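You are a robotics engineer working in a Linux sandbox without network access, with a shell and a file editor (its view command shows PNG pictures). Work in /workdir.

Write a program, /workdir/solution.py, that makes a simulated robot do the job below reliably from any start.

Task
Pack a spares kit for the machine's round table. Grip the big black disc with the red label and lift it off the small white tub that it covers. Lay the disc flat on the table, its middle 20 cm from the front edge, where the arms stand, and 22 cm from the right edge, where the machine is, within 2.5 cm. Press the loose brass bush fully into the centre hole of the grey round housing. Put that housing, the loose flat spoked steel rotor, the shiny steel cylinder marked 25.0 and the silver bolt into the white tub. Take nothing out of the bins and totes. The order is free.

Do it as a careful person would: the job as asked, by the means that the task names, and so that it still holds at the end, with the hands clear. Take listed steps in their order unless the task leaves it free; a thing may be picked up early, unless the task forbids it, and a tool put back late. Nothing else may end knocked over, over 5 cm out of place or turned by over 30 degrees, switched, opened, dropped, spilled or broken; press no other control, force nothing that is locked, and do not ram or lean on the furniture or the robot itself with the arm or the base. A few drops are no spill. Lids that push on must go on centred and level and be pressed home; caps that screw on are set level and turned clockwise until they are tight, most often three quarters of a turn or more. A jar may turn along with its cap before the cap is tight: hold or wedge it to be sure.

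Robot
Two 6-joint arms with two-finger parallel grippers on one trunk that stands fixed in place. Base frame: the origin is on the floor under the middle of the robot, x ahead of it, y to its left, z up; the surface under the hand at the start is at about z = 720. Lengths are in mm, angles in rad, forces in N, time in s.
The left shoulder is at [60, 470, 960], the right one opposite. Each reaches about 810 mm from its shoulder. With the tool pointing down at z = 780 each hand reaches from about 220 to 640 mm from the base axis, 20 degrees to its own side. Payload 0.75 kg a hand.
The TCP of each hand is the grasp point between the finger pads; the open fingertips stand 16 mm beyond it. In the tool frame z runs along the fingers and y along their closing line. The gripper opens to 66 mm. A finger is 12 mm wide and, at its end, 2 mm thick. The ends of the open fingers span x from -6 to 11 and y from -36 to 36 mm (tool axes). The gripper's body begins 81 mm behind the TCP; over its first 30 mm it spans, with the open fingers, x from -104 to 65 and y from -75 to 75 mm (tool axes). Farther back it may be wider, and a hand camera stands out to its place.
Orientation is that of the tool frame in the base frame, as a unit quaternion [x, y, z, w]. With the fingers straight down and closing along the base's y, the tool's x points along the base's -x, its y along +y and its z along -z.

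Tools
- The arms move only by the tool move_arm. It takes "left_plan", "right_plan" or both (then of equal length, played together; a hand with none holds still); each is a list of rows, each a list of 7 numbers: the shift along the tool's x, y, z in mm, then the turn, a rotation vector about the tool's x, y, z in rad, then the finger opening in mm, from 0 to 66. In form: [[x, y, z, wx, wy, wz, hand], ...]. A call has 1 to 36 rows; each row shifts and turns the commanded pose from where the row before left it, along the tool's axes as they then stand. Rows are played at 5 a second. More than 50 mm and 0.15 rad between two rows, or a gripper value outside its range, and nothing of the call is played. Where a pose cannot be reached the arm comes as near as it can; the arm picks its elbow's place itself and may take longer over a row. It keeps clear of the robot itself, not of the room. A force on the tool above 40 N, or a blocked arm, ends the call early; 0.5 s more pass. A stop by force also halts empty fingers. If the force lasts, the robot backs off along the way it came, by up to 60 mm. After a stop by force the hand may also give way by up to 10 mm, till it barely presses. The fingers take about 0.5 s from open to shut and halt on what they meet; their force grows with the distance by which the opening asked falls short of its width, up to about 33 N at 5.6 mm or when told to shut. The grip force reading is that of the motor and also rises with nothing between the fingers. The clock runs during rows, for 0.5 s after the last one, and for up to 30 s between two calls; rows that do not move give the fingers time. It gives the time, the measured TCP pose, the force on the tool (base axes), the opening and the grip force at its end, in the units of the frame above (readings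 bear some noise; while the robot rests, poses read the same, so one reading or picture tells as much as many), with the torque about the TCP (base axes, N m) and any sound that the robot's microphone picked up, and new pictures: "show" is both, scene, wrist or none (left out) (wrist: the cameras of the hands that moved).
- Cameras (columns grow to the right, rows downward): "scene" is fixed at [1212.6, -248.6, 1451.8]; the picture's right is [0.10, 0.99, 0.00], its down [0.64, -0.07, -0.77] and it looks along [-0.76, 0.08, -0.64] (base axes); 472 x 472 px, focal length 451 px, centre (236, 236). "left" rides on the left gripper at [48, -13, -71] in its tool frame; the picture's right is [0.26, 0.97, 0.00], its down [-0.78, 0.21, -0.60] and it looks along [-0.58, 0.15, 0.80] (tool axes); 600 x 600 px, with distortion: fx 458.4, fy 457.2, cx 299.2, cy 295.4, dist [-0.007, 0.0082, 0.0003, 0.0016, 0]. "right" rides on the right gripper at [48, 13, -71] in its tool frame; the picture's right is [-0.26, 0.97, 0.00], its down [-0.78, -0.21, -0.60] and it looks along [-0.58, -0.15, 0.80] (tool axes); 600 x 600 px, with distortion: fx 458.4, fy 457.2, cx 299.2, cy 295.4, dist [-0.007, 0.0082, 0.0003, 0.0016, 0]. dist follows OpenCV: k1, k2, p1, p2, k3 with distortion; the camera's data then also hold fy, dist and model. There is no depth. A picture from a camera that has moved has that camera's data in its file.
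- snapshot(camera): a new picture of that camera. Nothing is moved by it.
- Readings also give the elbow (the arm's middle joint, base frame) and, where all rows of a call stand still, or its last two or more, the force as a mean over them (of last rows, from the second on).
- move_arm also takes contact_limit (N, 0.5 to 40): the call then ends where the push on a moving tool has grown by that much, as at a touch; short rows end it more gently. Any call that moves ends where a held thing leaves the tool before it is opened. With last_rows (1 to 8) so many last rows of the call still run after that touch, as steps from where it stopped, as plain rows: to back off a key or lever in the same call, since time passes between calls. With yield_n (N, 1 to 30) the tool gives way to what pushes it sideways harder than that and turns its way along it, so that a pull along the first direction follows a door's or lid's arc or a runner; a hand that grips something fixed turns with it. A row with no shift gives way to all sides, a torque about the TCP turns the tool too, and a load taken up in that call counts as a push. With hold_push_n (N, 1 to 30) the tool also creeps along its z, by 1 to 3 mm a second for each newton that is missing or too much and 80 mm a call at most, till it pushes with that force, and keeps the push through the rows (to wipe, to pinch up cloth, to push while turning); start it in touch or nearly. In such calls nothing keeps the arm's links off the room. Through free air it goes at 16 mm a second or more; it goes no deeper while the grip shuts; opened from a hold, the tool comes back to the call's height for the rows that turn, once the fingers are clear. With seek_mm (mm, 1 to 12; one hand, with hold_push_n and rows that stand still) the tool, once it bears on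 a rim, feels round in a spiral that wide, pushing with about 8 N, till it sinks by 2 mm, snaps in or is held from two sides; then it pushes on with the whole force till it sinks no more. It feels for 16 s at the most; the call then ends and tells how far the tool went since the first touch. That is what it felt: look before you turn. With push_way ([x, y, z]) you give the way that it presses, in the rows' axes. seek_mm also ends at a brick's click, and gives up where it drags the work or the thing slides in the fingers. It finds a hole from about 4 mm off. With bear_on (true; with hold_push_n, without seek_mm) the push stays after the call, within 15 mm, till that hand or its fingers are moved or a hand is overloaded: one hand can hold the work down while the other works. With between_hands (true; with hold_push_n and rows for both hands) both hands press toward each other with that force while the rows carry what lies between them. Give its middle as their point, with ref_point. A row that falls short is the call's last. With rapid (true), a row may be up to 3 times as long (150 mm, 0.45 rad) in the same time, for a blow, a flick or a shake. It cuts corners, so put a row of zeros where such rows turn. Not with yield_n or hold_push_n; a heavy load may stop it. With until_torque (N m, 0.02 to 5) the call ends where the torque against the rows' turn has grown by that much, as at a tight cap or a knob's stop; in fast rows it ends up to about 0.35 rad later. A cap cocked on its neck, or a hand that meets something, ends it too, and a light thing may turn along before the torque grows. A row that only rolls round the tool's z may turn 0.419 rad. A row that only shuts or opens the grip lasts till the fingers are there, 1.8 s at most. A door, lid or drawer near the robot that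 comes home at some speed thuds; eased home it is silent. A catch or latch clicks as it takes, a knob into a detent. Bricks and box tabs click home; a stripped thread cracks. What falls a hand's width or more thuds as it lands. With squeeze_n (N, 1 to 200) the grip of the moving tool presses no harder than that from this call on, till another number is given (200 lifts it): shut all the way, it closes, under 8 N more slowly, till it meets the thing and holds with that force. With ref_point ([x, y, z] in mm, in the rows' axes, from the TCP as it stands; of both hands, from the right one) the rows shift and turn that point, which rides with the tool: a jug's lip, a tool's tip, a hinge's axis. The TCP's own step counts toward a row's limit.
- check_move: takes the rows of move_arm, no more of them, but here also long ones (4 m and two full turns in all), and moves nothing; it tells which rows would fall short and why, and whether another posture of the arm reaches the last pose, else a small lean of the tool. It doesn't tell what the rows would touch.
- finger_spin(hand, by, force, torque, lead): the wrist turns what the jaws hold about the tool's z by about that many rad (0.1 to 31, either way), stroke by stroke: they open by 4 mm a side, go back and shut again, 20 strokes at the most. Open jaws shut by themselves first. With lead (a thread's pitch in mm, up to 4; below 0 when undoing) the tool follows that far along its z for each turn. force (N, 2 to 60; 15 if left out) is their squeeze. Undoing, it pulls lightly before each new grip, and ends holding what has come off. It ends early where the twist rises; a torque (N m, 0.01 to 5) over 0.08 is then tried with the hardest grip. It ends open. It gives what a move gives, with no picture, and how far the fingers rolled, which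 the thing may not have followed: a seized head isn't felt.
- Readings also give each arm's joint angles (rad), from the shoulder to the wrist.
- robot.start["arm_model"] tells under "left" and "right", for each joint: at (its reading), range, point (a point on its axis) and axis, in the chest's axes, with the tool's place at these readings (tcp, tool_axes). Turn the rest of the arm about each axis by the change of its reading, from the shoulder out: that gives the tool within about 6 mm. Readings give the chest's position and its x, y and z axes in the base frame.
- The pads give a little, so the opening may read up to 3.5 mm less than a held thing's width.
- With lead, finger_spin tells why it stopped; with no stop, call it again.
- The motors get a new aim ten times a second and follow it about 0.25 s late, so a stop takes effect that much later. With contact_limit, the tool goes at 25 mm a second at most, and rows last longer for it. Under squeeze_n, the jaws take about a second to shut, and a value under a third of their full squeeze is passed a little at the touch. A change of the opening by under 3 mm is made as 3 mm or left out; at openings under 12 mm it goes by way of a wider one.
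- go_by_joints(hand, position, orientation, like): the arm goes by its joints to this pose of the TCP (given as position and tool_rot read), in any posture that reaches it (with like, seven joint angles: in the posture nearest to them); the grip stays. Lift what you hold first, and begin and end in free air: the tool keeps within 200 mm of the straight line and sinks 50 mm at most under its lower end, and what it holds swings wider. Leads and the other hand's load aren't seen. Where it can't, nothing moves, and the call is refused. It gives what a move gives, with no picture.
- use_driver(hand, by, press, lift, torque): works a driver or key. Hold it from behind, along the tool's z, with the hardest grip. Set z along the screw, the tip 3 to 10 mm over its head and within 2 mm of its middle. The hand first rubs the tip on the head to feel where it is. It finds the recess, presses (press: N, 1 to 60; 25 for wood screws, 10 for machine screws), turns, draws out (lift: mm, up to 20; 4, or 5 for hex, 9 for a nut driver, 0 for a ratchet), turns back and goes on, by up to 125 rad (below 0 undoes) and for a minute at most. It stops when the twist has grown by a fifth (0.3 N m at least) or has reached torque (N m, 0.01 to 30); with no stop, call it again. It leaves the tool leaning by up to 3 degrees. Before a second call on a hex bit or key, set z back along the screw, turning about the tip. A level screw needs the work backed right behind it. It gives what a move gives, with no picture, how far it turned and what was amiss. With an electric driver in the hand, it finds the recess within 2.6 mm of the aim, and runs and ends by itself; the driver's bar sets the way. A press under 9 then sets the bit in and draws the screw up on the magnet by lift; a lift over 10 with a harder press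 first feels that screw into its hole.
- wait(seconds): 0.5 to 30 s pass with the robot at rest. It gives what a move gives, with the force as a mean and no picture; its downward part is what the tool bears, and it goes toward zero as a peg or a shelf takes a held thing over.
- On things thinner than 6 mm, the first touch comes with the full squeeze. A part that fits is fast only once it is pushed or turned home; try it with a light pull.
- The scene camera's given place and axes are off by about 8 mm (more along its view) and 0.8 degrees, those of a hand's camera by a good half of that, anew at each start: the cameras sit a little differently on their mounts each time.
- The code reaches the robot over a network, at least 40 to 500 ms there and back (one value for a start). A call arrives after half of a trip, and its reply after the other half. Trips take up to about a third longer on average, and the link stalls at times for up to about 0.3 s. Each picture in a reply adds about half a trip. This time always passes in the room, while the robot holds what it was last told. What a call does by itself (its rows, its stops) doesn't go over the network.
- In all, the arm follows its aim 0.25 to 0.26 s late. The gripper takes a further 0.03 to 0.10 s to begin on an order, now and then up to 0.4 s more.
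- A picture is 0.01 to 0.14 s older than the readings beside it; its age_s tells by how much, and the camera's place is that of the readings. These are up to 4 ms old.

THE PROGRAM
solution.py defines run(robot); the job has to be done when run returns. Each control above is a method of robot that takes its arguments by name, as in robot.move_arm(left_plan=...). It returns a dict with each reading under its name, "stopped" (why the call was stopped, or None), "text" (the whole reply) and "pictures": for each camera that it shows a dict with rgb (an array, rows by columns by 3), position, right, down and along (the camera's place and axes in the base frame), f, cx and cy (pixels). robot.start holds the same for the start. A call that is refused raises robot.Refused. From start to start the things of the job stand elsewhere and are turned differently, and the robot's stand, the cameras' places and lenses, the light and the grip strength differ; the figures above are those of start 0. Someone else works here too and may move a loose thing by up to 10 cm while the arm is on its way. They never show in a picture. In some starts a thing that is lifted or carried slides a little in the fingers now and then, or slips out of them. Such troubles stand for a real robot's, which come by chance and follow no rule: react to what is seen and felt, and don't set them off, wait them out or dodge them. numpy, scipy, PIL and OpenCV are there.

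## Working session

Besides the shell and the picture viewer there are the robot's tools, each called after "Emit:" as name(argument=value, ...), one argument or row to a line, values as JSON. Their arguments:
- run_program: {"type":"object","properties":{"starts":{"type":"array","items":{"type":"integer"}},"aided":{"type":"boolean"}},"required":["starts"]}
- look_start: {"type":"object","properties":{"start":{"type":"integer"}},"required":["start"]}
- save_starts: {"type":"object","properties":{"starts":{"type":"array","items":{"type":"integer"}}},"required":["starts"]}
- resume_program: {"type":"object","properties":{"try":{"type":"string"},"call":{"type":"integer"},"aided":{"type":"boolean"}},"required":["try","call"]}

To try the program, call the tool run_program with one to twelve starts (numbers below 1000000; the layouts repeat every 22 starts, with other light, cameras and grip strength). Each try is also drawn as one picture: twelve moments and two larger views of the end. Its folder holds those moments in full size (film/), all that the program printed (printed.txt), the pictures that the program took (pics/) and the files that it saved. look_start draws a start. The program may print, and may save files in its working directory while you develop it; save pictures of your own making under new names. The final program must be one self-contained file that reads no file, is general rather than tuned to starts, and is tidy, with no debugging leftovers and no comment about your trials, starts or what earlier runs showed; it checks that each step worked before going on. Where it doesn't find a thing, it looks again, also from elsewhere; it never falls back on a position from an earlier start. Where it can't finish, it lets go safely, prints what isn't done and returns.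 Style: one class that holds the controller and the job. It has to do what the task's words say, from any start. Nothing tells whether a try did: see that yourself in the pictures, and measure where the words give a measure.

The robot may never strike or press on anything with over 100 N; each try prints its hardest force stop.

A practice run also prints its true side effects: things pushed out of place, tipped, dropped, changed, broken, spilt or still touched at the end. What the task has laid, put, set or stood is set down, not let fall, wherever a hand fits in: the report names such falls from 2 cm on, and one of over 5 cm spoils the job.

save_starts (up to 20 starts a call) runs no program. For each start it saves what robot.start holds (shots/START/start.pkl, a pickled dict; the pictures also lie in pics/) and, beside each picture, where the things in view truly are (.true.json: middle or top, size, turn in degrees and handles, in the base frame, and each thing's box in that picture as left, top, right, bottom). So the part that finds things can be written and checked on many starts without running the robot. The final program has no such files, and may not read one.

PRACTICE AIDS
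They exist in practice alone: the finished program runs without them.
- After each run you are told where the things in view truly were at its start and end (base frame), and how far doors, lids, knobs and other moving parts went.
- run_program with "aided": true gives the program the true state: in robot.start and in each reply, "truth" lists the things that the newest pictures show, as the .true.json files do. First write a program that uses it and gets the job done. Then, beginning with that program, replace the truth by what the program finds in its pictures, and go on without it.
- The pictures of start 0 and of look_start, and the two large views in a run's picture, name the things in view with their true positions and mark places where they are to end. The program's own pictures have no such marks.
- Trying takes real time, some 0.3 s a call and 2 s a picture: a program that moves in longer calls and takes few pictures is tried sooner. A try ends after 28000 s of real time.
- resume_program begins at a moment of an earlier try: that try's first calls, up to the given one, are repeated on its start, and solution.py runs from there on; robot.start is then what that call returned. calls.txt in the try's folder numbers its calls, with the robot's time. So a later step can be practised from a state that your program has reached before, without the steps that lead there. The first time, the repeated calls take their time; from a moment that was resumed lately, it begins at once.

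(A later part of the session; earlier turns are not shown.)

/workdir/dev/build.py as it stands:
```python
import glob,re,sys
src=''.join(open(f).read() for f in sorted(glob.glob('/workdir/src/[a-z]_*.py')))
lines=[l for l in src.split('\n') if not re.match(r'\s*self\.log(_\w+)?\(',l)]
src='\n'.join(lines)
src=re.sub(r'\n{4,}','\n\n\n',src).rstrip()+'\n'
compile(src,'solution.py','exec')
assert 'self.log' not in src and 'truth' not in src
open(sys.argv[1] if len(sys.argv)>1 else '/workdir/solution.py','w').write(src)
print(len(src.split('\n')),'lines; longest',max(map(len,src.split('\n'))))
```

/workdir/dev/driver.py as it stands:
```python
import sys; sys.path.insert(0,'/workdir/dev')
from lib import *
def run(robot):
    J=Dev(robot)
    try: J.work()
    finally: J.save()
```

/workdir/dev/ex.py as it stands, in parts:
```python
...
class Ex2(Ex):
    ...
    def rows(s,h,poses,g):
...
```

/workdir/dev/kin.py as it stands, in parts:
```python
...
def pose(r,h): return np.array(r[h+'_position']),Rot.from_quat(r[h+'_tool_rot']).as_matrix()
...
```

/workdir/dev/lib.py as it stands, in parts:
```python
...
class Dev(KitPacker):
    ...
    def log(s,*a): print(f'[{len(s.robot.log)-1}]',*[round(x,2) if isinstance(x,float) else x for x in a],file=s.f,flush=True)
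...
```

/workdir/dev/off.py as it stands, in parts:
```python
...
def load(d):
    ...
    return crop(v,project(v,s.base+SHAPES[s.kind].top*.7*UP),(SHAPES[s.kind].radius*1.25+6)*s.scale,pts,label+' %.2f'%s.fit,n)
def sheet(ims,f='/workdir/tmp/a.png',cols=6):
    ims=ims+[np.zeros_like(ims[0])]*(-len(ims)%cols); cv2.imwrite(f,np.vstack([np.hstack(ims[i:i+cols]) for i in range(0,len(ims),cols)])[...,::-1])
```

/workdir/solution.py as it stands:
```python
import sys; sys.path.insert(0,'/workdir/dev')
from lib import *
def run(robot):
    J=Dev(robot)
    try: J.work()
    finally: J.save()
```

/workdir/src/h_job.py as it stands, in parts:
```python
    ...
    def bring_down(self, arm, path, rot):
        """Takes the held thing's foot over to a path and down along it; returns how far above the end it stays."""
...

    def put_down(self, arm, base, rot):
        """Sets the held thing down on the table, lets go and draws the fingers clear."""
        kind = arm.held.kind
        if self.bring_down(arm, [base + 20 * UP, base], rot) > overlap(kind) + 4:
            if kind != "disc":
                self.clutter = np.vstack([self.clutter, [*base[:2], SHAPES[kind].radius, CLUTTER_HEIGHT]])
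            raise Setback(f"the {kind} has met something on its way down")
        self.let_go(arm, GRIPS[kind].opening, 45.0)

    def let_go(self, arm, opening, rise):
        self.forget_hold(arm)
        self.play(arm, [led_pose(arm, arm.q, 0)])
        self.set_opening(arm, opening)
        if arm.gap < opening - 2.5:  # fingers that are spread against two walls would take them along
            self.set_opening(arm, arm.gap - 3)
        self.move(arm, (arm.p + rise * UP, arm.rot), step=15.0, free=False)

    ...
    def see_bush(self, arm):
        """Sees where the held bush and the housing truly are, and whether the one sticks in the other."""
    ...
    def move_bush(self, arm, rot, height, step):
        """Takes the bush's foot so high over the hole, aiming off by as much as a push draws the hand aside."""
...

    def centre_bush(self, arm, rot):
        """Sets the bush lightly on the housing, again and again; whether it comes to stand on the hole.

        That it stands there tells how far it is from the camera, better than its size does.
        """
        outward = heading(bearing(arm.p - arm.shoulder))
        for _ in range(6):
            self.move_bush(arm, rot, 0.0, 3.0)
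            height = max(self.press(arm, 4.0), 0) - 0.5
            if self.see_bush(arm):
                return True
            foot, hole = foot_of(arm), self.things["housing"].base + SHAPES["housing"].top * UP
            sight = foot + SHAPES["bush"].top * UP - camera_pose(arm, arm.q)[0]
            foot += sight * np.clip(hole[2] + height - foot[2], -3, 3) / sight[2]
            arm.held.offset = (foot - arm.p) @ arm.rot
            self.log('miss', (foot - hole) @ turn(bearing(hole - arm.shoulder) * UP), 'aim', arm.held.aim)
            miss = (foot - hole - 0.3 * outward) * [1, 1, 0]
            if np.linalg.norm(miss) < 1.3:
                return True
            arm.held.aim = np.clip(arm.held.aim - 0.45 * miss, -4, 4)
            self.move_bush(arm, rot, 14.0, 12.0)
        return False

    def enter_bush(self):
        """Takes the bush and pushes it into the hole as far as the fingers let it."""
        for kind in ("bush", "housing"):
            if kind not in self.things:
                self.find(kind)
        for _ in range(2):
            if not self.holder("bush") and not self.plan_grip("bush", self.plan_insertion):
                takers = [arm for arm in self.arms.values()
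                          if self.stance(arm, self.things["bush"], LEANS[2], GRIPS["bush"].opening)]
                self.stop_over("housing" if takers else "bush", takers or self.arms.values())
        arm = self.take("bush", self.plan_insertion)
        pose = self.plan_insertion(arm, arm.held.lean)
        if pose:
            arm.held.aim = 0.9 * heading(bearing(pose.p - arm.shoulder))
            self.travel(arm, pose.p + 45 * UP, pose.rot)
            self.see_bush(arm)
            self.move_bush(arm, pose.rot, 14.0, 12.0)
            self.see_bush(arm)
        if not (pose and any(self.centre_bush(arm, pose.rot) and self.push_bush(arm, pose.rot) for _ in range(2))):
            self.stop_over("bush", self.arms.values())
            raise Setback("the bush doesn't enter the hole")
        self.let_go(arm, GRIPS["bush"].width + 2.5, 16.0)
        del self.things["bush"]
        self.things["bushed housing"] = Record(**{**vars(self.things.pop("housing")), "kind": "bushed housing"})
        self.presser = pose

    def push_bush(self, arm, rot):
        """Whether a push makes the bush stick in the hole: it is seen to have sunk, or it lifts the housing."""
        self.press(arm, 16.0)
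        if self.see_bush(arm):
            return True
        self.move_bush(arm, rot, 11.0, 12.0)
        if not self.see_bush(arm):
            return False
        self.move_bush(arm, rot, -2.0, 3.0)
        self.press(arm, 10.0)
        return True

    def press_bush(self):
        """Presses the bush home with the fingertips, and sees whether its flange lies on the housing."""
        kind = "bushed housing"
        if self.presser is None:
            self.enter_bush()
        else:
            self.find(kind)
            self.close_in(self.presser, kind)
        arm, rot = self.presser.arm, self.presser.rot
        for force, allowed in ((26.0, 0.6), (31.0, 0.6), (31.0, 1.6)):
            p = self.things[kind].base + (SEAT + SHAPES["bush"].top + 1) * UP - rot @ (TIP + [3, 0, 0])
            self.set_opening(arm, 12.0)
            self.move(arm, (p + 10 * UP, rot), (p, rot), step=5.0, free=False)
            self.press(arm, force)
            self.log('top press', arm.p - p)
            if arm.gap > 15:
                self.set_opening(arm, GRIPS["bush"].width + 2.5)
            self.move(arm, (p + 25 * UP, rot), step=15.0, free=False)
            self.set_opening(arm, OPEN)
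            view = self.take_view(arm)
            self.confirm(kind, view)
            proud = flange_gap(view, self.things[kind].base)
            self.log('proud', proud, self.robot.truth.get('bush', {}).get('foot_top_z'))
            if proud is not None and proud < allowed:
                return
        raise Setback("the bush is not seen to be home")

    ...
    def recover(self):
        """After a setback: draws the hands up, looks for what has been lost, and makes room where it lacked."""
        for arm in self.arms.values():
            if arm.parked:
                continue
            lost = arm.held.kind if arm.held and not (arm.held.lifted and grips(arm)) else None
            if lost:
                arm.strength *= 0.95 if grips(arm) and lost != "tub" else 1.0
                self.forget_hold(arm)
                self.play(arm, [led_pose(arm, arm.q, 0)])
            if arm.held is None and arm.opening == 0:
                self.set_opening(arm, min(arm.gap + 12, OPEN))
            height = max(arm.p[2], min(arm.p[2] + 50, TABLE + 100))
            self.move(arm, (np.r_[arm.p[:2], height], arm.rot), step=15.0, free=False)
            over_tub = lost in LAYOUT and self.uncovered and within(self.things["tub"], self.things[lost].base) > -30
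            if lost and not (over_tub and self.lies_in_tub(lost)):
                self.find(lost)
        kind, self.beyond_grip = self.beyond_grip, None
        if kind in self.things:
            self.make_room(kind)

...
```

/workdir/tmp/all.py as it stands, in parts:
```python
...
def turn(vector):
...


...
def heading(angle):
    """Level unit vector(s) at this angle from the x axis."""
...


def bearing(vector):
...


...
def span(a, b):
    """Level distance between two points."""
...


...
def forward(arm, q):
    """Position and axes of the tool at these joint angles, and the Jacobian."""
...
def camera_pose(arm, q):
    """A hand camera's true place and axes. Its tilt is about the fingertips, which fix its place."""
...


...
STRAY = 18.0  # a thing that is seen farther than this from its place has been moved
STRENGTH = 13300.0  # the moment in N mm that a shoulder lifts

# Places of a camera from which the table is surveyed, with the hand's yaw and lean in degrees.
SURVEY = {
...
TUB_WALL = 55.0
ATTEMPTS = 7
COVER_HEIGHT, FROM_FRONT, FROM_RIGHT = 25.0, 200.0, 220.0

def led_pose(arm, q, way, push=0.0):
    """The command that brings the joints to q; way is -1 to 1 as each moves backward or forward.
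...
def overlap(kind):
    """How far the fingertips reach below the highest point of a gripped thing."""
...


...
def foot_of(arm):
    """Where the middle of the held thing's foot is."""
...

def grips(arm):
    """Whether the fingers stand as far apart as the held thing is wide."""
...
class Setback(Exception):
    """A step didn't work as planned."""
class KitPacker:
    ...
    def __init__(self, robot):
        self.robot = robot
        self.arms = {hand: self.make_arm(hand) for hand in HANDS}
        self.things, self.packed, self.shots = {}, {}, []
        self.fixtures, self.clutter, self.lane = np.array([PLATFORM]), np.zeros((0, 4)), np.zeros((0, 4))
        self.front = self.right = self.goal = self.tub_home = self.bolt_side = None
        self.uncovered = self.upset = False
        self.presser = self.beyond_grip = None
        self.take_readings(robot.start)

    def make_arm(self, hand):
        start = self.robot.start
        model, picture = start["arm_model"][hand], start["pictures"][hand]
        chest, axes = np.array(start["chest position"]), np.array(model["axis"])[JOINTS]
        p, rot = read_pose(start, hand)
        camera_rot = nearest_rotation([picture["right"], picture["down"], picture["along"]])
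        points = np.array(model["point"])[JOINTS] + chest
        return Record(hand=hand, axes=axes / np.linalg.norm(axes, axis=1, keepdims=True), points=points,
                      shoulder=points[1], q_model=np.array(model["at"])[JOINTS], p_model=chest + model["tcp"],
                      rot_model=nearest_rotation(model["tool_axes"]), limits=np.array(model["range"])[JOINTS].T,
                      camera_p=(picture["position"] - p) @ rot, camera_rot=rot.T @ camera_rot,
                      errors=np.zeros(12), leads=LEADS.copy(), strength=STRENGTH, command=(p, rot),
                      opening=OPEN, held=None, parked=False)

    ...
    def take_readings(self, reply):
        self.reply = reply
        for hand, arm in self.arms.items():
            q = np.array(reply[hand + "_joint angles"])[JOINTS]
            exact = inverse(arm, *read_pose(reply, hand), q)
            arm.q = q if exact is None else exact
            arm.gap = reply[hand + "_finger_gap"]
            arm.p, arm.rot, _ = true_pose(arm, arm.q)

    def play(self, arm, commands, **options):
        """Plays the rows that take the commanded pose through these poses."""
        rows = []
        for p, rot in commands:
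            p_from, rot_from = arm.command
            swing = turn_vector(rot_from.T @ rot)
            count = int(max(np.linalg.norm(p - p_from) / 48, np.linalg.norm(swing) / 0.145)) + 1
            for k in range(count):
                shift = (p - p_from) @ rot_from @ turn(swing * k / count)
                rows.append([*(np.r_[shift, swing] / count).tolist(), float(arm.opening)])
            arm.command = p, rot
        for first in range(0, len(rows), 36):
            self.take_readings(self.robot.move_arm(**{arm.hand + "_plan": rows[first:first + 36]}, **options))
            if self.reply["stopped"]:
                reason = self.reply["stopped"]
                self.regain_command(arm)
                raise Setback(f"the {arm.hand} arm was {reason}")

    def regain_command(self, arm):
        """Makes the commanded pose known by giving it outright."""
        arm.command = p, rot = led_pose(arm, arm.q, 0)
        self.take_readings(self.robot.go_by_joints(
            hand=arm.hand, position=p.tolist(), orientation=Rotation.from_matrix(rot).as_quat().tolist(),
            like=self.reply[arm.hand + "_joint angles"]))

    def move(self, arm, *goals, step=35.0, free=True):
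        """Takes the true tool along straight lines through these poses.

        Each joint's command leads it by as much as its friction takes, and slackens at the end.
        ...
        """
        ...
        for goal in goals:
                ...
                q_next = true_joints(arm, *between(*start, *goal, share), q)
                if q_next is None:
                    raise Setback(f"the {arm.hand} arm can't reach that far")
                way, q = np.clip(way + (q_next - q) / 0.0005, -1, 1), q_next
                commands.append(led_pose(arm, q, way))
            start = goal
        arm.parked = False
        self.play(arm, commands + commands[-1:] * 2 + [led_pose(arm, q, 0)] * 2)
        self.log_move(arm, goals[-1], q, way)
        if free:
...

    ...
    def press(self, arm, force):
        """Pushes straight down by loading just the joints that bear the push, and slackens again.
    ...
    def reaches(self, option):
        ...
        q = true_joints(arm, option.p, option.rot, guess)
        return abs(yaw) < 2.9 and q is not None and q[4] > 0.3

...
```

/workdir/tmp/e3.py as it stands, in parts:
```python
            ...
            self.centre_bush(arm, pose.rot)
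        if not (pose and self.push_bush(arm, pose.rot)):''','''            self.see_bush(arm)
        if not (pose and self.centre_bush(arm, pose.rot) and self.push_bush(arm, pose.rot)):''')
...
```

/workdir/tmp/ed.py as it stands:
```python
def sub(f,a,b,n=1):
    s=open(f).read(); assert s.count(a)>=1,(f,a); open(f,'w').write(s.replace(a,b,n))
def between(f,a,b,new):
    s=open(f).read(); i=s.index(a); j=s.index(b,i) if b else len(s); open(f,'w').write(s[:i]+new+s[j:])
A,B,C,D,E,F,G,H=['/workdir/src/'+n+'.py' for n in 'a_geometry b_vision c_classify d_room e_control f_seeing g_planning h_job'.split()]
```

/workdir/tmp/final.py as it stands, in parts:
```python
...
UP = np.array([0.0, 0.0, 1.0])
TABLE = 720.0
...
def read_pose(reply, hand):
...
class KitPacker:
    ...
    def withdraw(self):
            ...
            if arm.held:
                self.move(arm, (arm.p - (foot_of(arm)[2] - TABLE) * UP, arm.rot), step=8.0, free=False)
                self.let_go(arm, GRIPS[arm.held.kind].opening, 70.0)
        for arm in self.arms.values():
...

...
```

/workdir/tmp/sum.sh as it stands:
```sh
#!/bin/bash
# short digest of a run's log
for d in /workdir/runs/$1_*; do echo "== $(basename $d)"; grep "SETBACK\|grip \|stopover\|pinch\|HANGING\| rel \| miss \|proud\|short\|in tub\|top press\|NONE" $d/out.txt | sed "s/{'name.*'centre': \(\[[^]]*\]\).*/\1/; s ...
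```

```bash
cd /workdir; python3 - <<'EOF'
import pickle
L=pickle.load(open('runs/031_start3/log.pkl','rb')); print([k for k in L[73][2]], repr(L[73][2].get('heard')))
EOF
cat > tmp/e7.py <<'EOF'
import sys; sys.path.insert(0,'/workdir/tmp')
from ed import *
# --- control
between(E,'        for first in range(0, len(rows), 36):','    def move(self','''        for first in range(0, len(rows), 36):
            self.take_readings(self.robot.move_arm(**{arm.hand + "_plan": rows[first:first + 36]}))
            reason, arm.cramped = self.reply["stopped"], "out of reach" in self.reply["text"]
            if reason or arm.cramped:
                self.go_to_joints(arm, arm.q)
                raise Setback(f"the {arm.hand} arm was {reason or 'short of its pose'}")

    def go_to_joints(self, arm, q):
        """Gives the commanded pose outright, which also makes it known."""
        arm.command = p, rot = led_pose(arm, q, 0)
        self.take_readings(self.robot.go_by_joints(
            hand=arm.hand, position=p.tolist(), orientation=Rotation.from_matrix(rot).as_quat().tolist(),
            like=np.insert(q, 2, 0.0).tolist()))

''')
sub(E,'def play(self, arm, commands, **options):','def play(self, arm, commands):')
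sub(F,'self.regain_command(arm)','self.go_to_joints(arm, arm.q)')
sub(E,'''                if q_next is None:
                    raise Setback(f"the {arm.hand} arm can't reach that far")
                way, q = np.clip(way + (q_next - q) / 0.0005, -1, 1), q_next
                commands.append(led_pose(arm, q, way))
''','''                if q_next is None:
                    arm.cramped = True
                    raise Setback(f"the {arm.hand} arm can't reach that far")
                way = np.clip(way + (q_next - q) / 0.0005, -1, 1)
                for q in np.linspace(q, q_next, int(np.abs(q_next - q).max() / 0.17) + 2)[1:]:
                    commands.append(led_pose(arm, q, way))
''')
sub(E,'opening=OPEN, held=None, parked=False)','opening=OPEN, held=None, parked=False, cramped=False)')
sub(E,'''        self.reply = reply
''','''        self.reply = reply
        self.snapped |= "snap" in str(reply.get("heard"))
''')
sub(E,'self.uncovered = self.upset = False','self.uncovered = self.upset = self.snapped = False')
sub(E,'STRENGTH = 13300.0  # the moment in N mm that a shoulder lifts\n','STRENGTH = 13300.0  # the moment in N mm that a shoulder lifts\nEASY_POSTURE = [0.2, 1.45, 0.0, 1.5, 0.0]  # of the joints after the first: the hand is high and points down\n')
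sub(G,'return abs(yaw) < 2.9 and q is not None and q[4] > 0.3','return abs(yaw) < 2.9 and q is not None and q[4] > 0.38 and abs(q[3]) < 1.9')
# --- set-down
between(H,'    def put_down(self','    def let_go(self','''    def put_down(self, arm, base, rot):
        """Sets the held thing down on the table, lets go and draws the fingers clear."""
        kind = arm.held.kind
        try:
            if self.bring_down(arm, [base + 20 * UP, base], rot) > overlap(kind) + 4:
                raise Setback(f"the {kind} has met something on its way down")
        except Setback:
            if kind != "disc" and grips(arm) and span(foot_of(arm), base) < 20:
                self.clutter = np.vstack([self.clutter, [*base[:2], SHAPES[kind].radius, CLUTTER_HEIGHT]])
            raise
        self.let_go(arm, GRIPS[kind].opening, 45.0)

''')
# --- bush
between(H,'    def centre_bush(self','    def enter_bush(self','''    def touch_bush(self, arm, rot):
        """Sets the bush lightly on the housing; whether it stands on the hole. If not, the aim is corrected.

        That it stands there tells how far it is from the camera, better than its size does.
        """
        self.move_bush(arm, rot, 0.0, 3.0)
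        height = max(self.press(arm, 4.0), 0) - 0.5
        if self.see_bush(arm):
            return True
        foot, hole = foot_of(arm), self.things["housing"].base + SHAPES["housing"].top * UP
        if span(foot, hole) < 0.8:
            return True
        sight = foot + SHAPES["bush"].top * UP - camera_pose(arm, arm.q)[0]
        foot += sight * np.clip(hole[2] + height - foot[2], -2.5, 2.5) / sight[2]
        arm.held.offset = (foot - arm.p) @ arm.rot
        self.log('miss', (foot - hole) @ turn(bearing(hole - arm.shoulder) * UP), 'aim', arm.held.aim)
        miss = (foot - hole) * [1, 1, 0] - 0.3 * heading(bearing(hole - arm.shoulder))
        if np.linalg.norm(miss) > 1.3:
            arm.held.aim = np.clip(arm.held.aim - 0.4 * miss, -3, 3)
        return np.linalg.norm(miss) <= 1.3

    def push_bush(self, arm, rot):
        """Whether the bush comes to stick in the hole: it is seen to have sunk, or it lifts the housing."""
        pushes = 0
        for _ in range(10):
            if self.touch_bush(arm, rot):
                pushes += 1
                self.press(arm, 16.0)
                if self.see_bush(arm):
                    return True
            self.move_bush(arm, rot, 13.0, 12.0)
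            if self.see_bush(arm):
                self.move_bush(arm, rot, -2.0, 3.0)
                self.press(arm, 10.0)
                return True
            if pushes == 2:
                break
        return False

''')
sub(H,'if not (pose and any(self.centre_bush(arm, pose.rot) and self.push_bush(arm, pose.rot) for _ in range(2))):','if not (pose and self.push_bush(arm, pose.rot)):')
s=open(H).read(); i=s.rindex('    def push_bush(self'); j=s.index('    def press_bush(self'); open(H,'w').write(s[:i]+s[j:])
sub(H,'"""Presses the bush home with the fingertips, and sees whether its flange lies on the housing."""','"""Presses the bush home with the fingertips, until it is heard to snap in and its flange is seen down."""')
sub(H,'for force, allowed in ((26.0, 0.6), (31.0, 0.6), (31.0, 1.6)):','for force in PRESSES:')
sub(H,'if proud is not None and proud < allowed:','if proud is not None and (proud < 1.6 if self.snapped else proud < 0.6 and force == PRESSES[-1]):')
sub(H,"self.log('proud', proud, ","self.log('proud', proud, self.snapped, ")
sub(E,'ATTEMPTS = 7\n','PRESSES = (27.0, 31.0, 33.0, 35.0)\nATTEMPTS = 7\n')
# --- recovery
sub(H,'''            self.move(arm, (np.r_[arm.p[:2], height], arm.rot), step=15.0, free=False)
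            over_tub''','''            cramped = arm.cramped
            with suppress(Setback):
                self.move(arm, (np.r_[arm.p[:2], height], arm.rot), step=15.0, free=False)
            if cramped or arm.cramped:
                self.go_to_joints(arm, np.r_[arm.q[0], EASY_POSTURE])
                arm.cramped = False
            over_tub''')
EOF
python3 tmp/e7.py; sed -n '/def recover/,/def withdraw/p' src/h_job.py; python3 - <<'EOF'
import sys; sys.path.insert(0,'/workdir/dev')
from off import *
import os; os.chdir('/workdir/tmp')
J,V,L=load('031_start3')
a=J.arms['right']
for q0 in (0,0.6): 
    p,r,_=forward(a,np.r_[q0,EASY_POSTURE]); print(p,r[:,2].round(2))
EOF
```

```text
['stopped', 'text', 't', 'left_position', 'left_tool_rot', 'left_contact_force', 'left_mean force', 'left_wrist_torque', 'left_finger_gap', 'left_gripper_force', 'left_joint angles', 'left_elbow', 'right_position', 'right_tool_rot', 'right_contact_force', 'right_mean force', 'right_wrist_torque', 'right_finger_gap', 'right_gripper_force', 'right_joint angles', 'right_elbow', "left joints allow a turn about the tool's z of", 'chest position', 'chest axes', 'heard', 'truth', 'pictures'] 'snap'
    def recover(self):
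        """After a setback: draws the hands up, looks for what has been lost, and makes room where it lacked."""
        for arm in self.arms.values():
            if arm.parked:
                continue
            lost = arm.held.kind if arm.held and not (arm.held.lifted and grips(arm)) else None
            if lost:
                arm.strength *= 0.95 if grips(arm) and lost != "tub" else 1.0
                self.forget_hold(arm)
                self.play(arm, [led_pose(arm, arm.q, 0)])
            if arm.held is None and arm.opening == 0:
                self.set_opening(arm, min(arm.gap + 12, OPEN))
            height = max(arm.p[2], min(arm.p[2] + 50, TABLE + 100))
            cramped = arm.cramped
            with suppress(Setback):
                self.move(arm, (np.r_[arm.p[:2], height], arm.rot), step=15.0, free=False)
            if cramped or arm.cramped:
                self.go_to_joints(arm, np.r_[arm.q[0], EASY_POSTURE])
                arm.cramped = False
            over_tub = lost in LAYOUT and self.uncovered and within(self.things["tub"], self.things[lost].base) > -30
            if lost and not (over_tub and self.lies_in_tub(lost)):
                self.find(lost)
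        kind, self.beyond_grip = self.beyond_grip, None
        if kind in self.things:
            self.make_room(kind)

    def attempt(self, step, *arguments):
        """Whether a step of the job gets done within a few tries."""
        for _ in range(ATTEMPTS):
            try:
                if self.upset:
                    self.recover()
                step(*arguments)
                self.upset = False
                return True
            except (Setback, self.robot.Refused) as setback:
                print(f"Setback: {setback}")
                self.log('SETBACK', setback)
                self.upset = True
        return False

    def withdraw(self):
[ 475.3 -470.2 1018.7] [-0.  0. -1.]
[ 402.8 -235.6 1018.7] [-0. -0. -1.]
```

```bash
cd /workdir; cat > tmp/e8.py <<'EOF'
import sys; sys.path.insert(0,'/workdir/tmp')
from ed import *
sub(E,'''            if reason or arm.cramped:
                self.go_to_joints''','''            if reason or arm.cramped:
                arm.command = read_pose(self.reply, arm.hand)
                self.go_to_joints''')
sub(E,'        arm.command = p, rot = led_pose(arm, q, 0)\n','        p, rot = led_pose(arm, q, 0)\n')
sub(E,'''            like=np.insert(q, 2, 0.0).tolist()))
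''','''            like=np.insert(q, 2, 0.0).tolist()))
        arm.command = read_pose(self.reply, arm.hand) if self.reply["stopped"] else (p, rot)
''')
sub(H,'''                self.move(arm, (arm.p - (foot_of(arm)[2] - TABLE) * UP, arm.rot), step=8.0, free=False)
''','''                with suppress(Setback):
                    self.move(arm, (arm.p - (foot_of(arm)[2] - TABLE) * UP, arm.rot), step=8.0, free=False)
''')
EOF
python3 tmp/e8.py; python3 dev/build.py tmp/final.py
```

```text
1794 lines; longest 130
```

Emit:
run_program(
  starts=[19,0,21,18],
  aided=true,
)

```text
start 19: the program ran to its end; ended at 518 s after 213 calls; force stops 0; side effects: none; picture: runs/032_start19/film.png
truly, at the start (base frame, mm): disc middle [536.0, 0.0, 773.0], turned -90.0 degrees; stores table top [420.0, -50.0, 720.0], turned -90.0 degrees; tall housing middle [307.0, 126.0, 735.0], turned -161.0 degrees; rotor middle [466.0, 322.0, 726.0], turned -1.0 degrees; weighing tub middle [536.0, 0.0, 750.0], turned -90.0 degrees; setting master middle [478.0, 194.0, 732.0], turned 92.0 degrees; bolt middle [403.0, -136.0, 729.0], turned 58.0 degrees; brass bush middle [426.0, 160.0, 726.0], turned -90.0 degrees; parts scale tare button middle [390.0, 425.0, 739.0], slid to -0.0 (shut 0.0, open 2.0)
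truly, at the end (base frame, mm): disc middle [424.0, -281.0, 748.0], turned -138.0 degrees; stores table top [420.0, -50.0, 720.0], turned -90.0 degrees; tall housing middle [529.0, 22.0, 739.0], turned 170.0 degrees; rotor middle [540.0, -18.0, 755.0], turned 77.0 degrees; weighing tub middle [535.0, -1.0, 750.0], turned -82.0 degrees; setting master middle [544.0, -24.0, 736.0], turned 149.0 degrees; bolt middle [570.0, 21.0, 733.0], turned 94.0 degrees; parts scale middle [476.0, 480.0, 729.0], turned -90.0 degrees; batch card middle [320.0, 740.0, 720.0], turned -90.0 degrees
truly, parts that move: parts scale tare button slides from 0 (shut) to 2 (open) mm: -0 at the start, -0 to -0 on the way, -0 at the end
The kit is packed.

start 0: the program ran to its end; ended at 468 s after 208 calls; force stops 0; side effects: none; picture: runs/032_start0/film.png
truly, at the start (base frame, mm): disc middle [540.0, -162.0, 773.0], turned -90.0 degrees; tall housing middle [369.0, -25.0, 735.0], turned -38.0 degrees; rotor middle [528.0, 176.0, 726.0], turned -58.0 degrees; weighing tub middle [540.0, -162.0, 750.0], turned -90.0 degrees; setting master middle [475.0, 62.0, 732.0], turned -155.0 degrees; bolt middle [365.0, -327.0, 729.0], turned 2.0 degrees; brass bush middle [430.0, -2.0, 726.0], turned -90.0 degrees; parts scale tare button middle [394.0, 263.0, 739.0], slid to -0.0 (shut 0.0, open 2.0); parts scale middle [480.0, 318.0, 729.0], turned -90.0 degrees
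truly, at the end (base frame, mm): disc middle [522.0, -384.0, 748.0], turned -112.0 degrees; tall housing middle [545.0, -174.0, 739.0], turned -102.0 degrees; rotor middle [503.0, -171.0, 755.0], turned -150.0 degrees; weighing tub middle [521.0, -173.0, 750.0], turned -90.0 degrees; setting master middle [498.0, -169.0, 736.0], turned 140.0 degrees; bolt middle [540.0, -138.0, 733.0], turned -1.0 degrees; parts scale tare button middle [394.0, 263.0, 739.0], slid to -0.0 (shut 0.0, open 2.0); parts scale middle [480.0, 318.0, 729.0], turned -90.0 degrees; brass bush middle [545.0, -174.0, 747.0], turned -150.0 degrees
truly, parts that move: parts scale tare button slides from 0 (shut) to 2 (open) mm: -0 at the start, -0 to -0 on the way, -0 at the end
The kit is packed.

start 21: the program ran to its end; ended at 600 s after 254 calls; force stops 0; side effects: none; picture: runs/032_start21/film.png
truly, at the start (base frame, mm): disc middle [617.0, -100.0, 773.0], turned -90.0 degrees; stores table top [420.0, -150.0, 720.0], turned -90.0 degrees; tall housing middle [437.0, 17.0, 735.0], turned 41.0 degrees; rotor middle [594.0, 234.0, 726.0], turned 148.0 degrees; weighing tub middle [617.0, -100.0, 750.0], turned -90.0 degrees; setting master middle [594.0, 46.0, 732.0], turned -75.0 degrees; bolt middle [557.0, -239.0, 729.0], turned 43.0 degrees; brass bush middle [507.0, 60.0, 726.0], turned -90.0 degrees; parts scale tare button middle [471.0, 325.0, 739.0], slid to -0.0 (shut 0.0, open 2.0)
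truly, at the end (base frame, mm): disc middle [420.0, -376.0, 748.0], turned -139.0 degrees; stores table top [420.0, -150.0, 720.0], turned -90.0 degrees; tall housing middle [638.0, -99.0, 739.0], turned -31.0 degrees; rotor middle [597.0, -93.0, 758.0], turned 71.0 degrees; weighing tub middle [614.0, -96.0, 750.0], turned -92.0 degrees; setting master middle [591.0, -91.0, 736.0], turned -117.0 degrees; parts scale tare button middle [471.0, 325.0, 739.0], slid to -0.0 (shut 0.0, open 2.0); parts scale middle [557.0, 380.0, 729.0], turned -90.0 degrees
truly, parts that move: parts scale tare button slides from 0 (shut) to 2 (open) mm: -0 at the start, -0 to -0 on the way, -0 at the end
Setback: the right arm was stopped in row 7 (right hand): the held thing left the tool; the commanded pose is now the measured one
The kit is packed.

start 18: the program ran to its end; ended at 467 s after 195 calls; force stops 0; side effects: none; picture: runs/032_start18/film.png
truly, at the start (base frame, mm): disc middle [440.0, -74.0, 773.0], turned -90.0 degrees; tall housing middle [271.0, 45.0, 735.0], turned 178.0 degrees; rotor middle [277.0, 163.0, 726.0], turned -58.0 degrees; weighing tub middle [440.0, -74.0, 750.0], turned -90.0 degrees; setting master middle [606.0, 95.0, 732.0], turned 27.0 degrees; bolt middle [243.0, -250.0, 729.0], turned -151.0 degrees; brass bush middle [330.0, 86.0, 726.0], turned -90.0 degrees; parts scale tare button middle [294.0, 351.0, 739.0], slid to -0.0 (shut 0.0, open 2.0); parts scale middle [380.0, 406.0, 729.0], turned -90.0 degrees
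truly, at the end (base frame, mm): disc middle [418.0, -279.0, 748.0], turned -108.0 degrees; stores table top [420.0, -50.0, 720.0], turned -90.0 degrees; tall housing middle [428.0, -52.0, 739.0], turned -101.0 degrees; rotor middle [432.0, -94.0, 758.0], turned -58.0 degrees; weighing tub middle [430.0, -76.0, 750.0], turned -92.0 degrees; setting master middle [433.0, -99.0, 736.0], turned 70.0 degrees; parts scale tare button middle [294.0, 351.0, 739.0], slid to -0.0 (shut 0.0, open 2.0); parts scale middle [380.0, 406.0, 729.0], turned -90.0 degrees
truly, parts that move: parts scale tare button slides from 0 (shut) to 2 (open) mm: -0 at the start, -0 to -0 on the way, -0 at the end
The kit is packed.
```

```bash
cd /workdir; python3 dev/build.py; bash tmp/sum.sh 032 | sed 's/grip [a-z ]* lean [-0-9.]* yaw [-0-9.]*;//g' | cut -c1-900
```

```text
1794 lines; longest 130
== 032_start0
[22] grip disc right lean 15.0 yaw 33.26 cost 1.77 draw [-25.1 -16.5 0. ] [];[43] [55] rel [ 1.1 -0.3 61.3];[57] rel [-0.4 1. 34.8];[61] rel [-0.3 -2.1 22. ];[61] miss [-1.6 -1. -0.4] aim [0.5 0.7 0. ];[63] rel [ 0.2 1. 34.3];[67] rel [ 0. -0.5 21.3];[70] rel [-0.3 -0.6 21.3];[72] rel [ 0.7 2.2 35. ];[76] rel [ 0.4 0.5 19.9];[79] rel [ 0.3 0.4 17.3];[86] top press [-3. -6.3 0.8];[89] proud 0.28 True [736.0, 749.0];[89] [104] short 4.57;[110] in tub bolt [ 9.5 33.6 3.6] 0.71;[110] [119] stopover cylinder [360. 30. 720.];[125] [140] short 1.17;[146] in tub cylinder [-22.7 2.4 4.7] 1.0;[146] [158] short 5.04;[164] in tub bushed housing [23.4 -1.5 5.1] 0.73;[164] [169] see rotor NONE;[171] [179] stopover rotor [375. -30. 720.];[184] [197] short 0.3;[203] in tub rotor None None;[203] see rotor NONE;
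== 032_start18
[22] grip disc right lean 10.0 yaw 46.27 cost 0.95 draw [-13.8 -14.5 0. ] [];[43] [55] rel [ 1.3 -2.9 61.2];[57] rel [ 0.7 -1.4 35.6];[61] rel [ 0.7 -0.5 18.8];[64] rel [ 1. -0.7 15.3];[71] top press [1.7 1.3 0.4];[74] proud -0.11 True [736.0, 749.0];[74] [78] see bolt NONE;[94] short 4.62;[100] in tub bolt [ 5. -31.5 3.6] 0.61;[100] grip cylinder left lean 26.0 yaw -34.29 cost 10.65 draw [-41.3 28.2 0. ] [];[111] stopover cylinder [315. -30. 720.];[117] [132] short 0.56;[138] in tub cylinder [-23. -3.2 0.6] 1.0;[138] [150] short 1.24;[156] in tub bushed housing [23.4 2.6 4.4] 0.79;[156] [165] stopover rotor [285. 15. 720.];[170] [184] short 4.46;[190] in tub rotor [-17.3 -2.5 31.3] 0.86;
== 032_start19
[22] grip disc right lean 38.0 yaw 44.49 cost 11.86 draw [-149.9 -4. 0. ] [];[44] [56] rel [ 0.3 2.8 61.2];[58] rel [ 0.4 -0.3 36.1];[62] rel [-0.8 0.5 22.1];[62] miss [-0.5 -0.3 -0.5] aim [ 0.5 -0.7 0. ];[65] rel [-0.9 0.5 20. ];[67] HANGING [-1.1 0.8 20.4];[77] top press [-1.2 0.9 0.1];[80] proud 0.18 True [736.0, 749.0];[80] [94] short 1.17;[100] in tub bolt None None;[100] see bolt NONE;[100] [103] [111] stopover cylinder [285. -30. 720.];[117] [130] short 5.89;[136] in tub cylinder [-23.1 -5.2 1.6] 1.0;[136] [149] short 0.73;[155] in tub bushed housing [24.1 3.4 4.8] 0.74;[155] [164] stopover rotor [285. 0. 720.];[171] [186] short -0.02;[192] in tub rotor None None;[192] see rotor NONE;[192] pinch left 32.0 -82.15 [401.4 -5.2 719.9] -> [539.9 1.4 720. ];
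== 032_start21
[22] grip disc right lean 38.0 yaw 33.53 cost 10.66 draw [-105.6 -30.9 0. ] [];[47] [57] stopover bush [465. 120. 720.];[62] [72] rel [-0.3 2. 62.7];[74] rel [ 2.5 -1.2 34.8];[78] rel [-0.3 0. 20.2];[81] rel [-1. 0.6 18.5];[88] top press [-4.2 1.6 -0.1];[91] proud 0.16 True [736.0, 749.0];[91] [102] SETBACK the right arm was stopped in row 7 (right hand): the held thing left the tool;[108] [121] short 3.19;[127] in tub bolt [10.9 34.2 3.6] 0.68;[127] grip cylinder left lean 38.0 yaw -37.97 cost 11.8 draw [-39.4 30.8 0. ] [];[138] stopover cylinder [390. -45. 720.];[143] [157] short 1.06;[163] in tub cylinder [-21.7 4. 1.4] 0.88;[163] [173] stopover bushed housing [345. -15. 720.];[179] [194] short 1.68;[200] in tub bushed housing [24.3 -3.2 4.3] 0.78;[200] [210] stopover rotor [345. -15. 720.];[215] [229] short 3.46;[235] in tub rotor [-16.5 1. 33.2] 0.85;[235] pinch right 32.0 -4.04 [ 5
```

Emit:
run_program(
  starts=[101,112],
)

```text
start 101: the program ran to its end; ended at 529 s after 237 calls; force stops 0; side effects: none; picture: runs/033_start101/film.png
truly, at the start (base frame, mm): disc middle [540.0, -146.0, 773.0], turned -90.0 degrees; tall housing middle [491.0, -12.0, 735.0], turned 90.0 degrees; rotor middle [583.0, 143.0, 726.0], turned -102.0 degrees; weighing tub middle [540.0, -146.0, 750.0], turned -90.0 degrees; setting master middle [547.0, 62.0, 732.0], turned 171.0 degrees; bolt middle [399.0, -317.0, 729.0], turned -79.0 degrees; brass bush middle [430.0, 14.0, 726.0], turned -90.0 degrees; parts scale tare button middle [394.0, 279.0, 739.0], slid to -0.0 (shut 0.0, open 2.0); parts scale middle [480.0, 334.0, 729.0], turned -90.0 degrees
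truly, at the end (base frame, mm): disc middle [519.0, -329.0, 748.0], turned -107.0 degrees; stores table top [520.0, -100.0, 720.0], turned -90.0 degrees; tall housing middle [562.0, -151.0, 739.0], turned 61.0 degrees; rotor middle [519.0, -146.0, 755.0], turned -179.0 degrees; weighing tub middle [538.0, -148.0, 750.0], turned -90.0 degrees; setting master middle [515.0, -144.0, 736.0], turned 102.0 degrees; parts scale tare button middle [394.0, 279.0, 739.0], slid to -0.0 (shut 0.0, open 2.0); parts scale middle [480.0, 334.0, 729.0], turned -90.0 degrees; brass bush middle [562.0, -151.0, 747.0], turned -151.0 degrees
truly, parts that move: parts scale tare button slides from 0 (shut) to 2 (open) mm: -0 at the start, -0 to -0 on the way, -0 at the end
The kit is packed.

start 112: the program ran to its end; ended at 629 s after 261 calls; force stops 0; side effects: none; picture: runs/033_start112/film.png
truly, at the start (base frame, mm): disc middle [522.0, 0.0, 773.0], turned -90.0 degrees; stores table top [320.0, -50.0, 720.0], turned -90.0 degrees; tall housing middle [324.0, 77.0, 735.0], turned -18.0 degrees; rotor middle [323.0, 299.0, 726.0], turned 15.0 degrees; weighing tub middle [522.0, 0.0, 750.0], turned -90.0 degrees; setting master middle [495.0, 266.0, 732.0], turned 134.0 degrees; bolt middle [402.0, 32.0, 729.0], turned -117.0 degrees; brass bush middle [412.0, 160.0, 726.0], turned -90.0 degrees; parts scale tare button middle [376.0, 425.0, 739.0], slid to -0.0 (shut 0.0, open 2.0); parts scale middle [462.0, 480.0, 729.0], turned -90.0 degrees
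truly, at the end (base frame, mm): disc middle [330.0, -275.0, 748.0], turned -144.0 degrees; stores table top [320.0, -50.0, 720.0], turned -90.0 degrees; tall housing middle [517.0, 23.0, 739.0], turned -7.0 degrees; rotor middle [522.0, -20.0, 755.0], turned 15.0 degrees; weighing tub middle [520.0, 0.0, 750.0], turned -88.0 degrees; bolt middle [554.0, 11.0, 733.0], turned -90.0 degrees; parts scale middle [462.0, 480.0, 729.0], turned -90.0 degrees
truly, parts that move: parts scale tare button slides from 0 (shut) to 2 (open) mm: -0 at the start, -0 to -0 on the way, -0 at the end
Setback: the bush doesn't enter the hole
The kit is packed.
```

```bash
cd /workdir; cp solution.py tmp/good_033.py; cp dev/driver.py solution.py; cat > tmp/sum2.sh <<'EOF'
#!/bin/bash
# very short digest
for d in /workdir/runs/$1_*; do echo -n "$(basename $d): "; grep "SETBACK\|HANGING\|press 16\|press 4.0\|proud\|short\|make room\|NONE\|top press" $d/out.txt | sed 's/ truth.*//; s/; the commanded.*//; s/.*press 4.0.*/t/; s/.*press 16.*/P/; s/.*HANGING.*/H/; s/.*short \([-0-9]*\).*/s\1/; s/.*top press/tp/; s/.*proud \([^ ]*\) \([TF]\).*/pr\1\2/; s/ see \(.*\) NONE/no-\1/; s/the right arm was stopped in row [0-9]* (right hand)://' | tr '\n' ' ' | sed 's/  */ /g' | cut -c1-700; echo; done
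EOF
chmod +x tmp/sum2.sh
```

```text
(no output)
```

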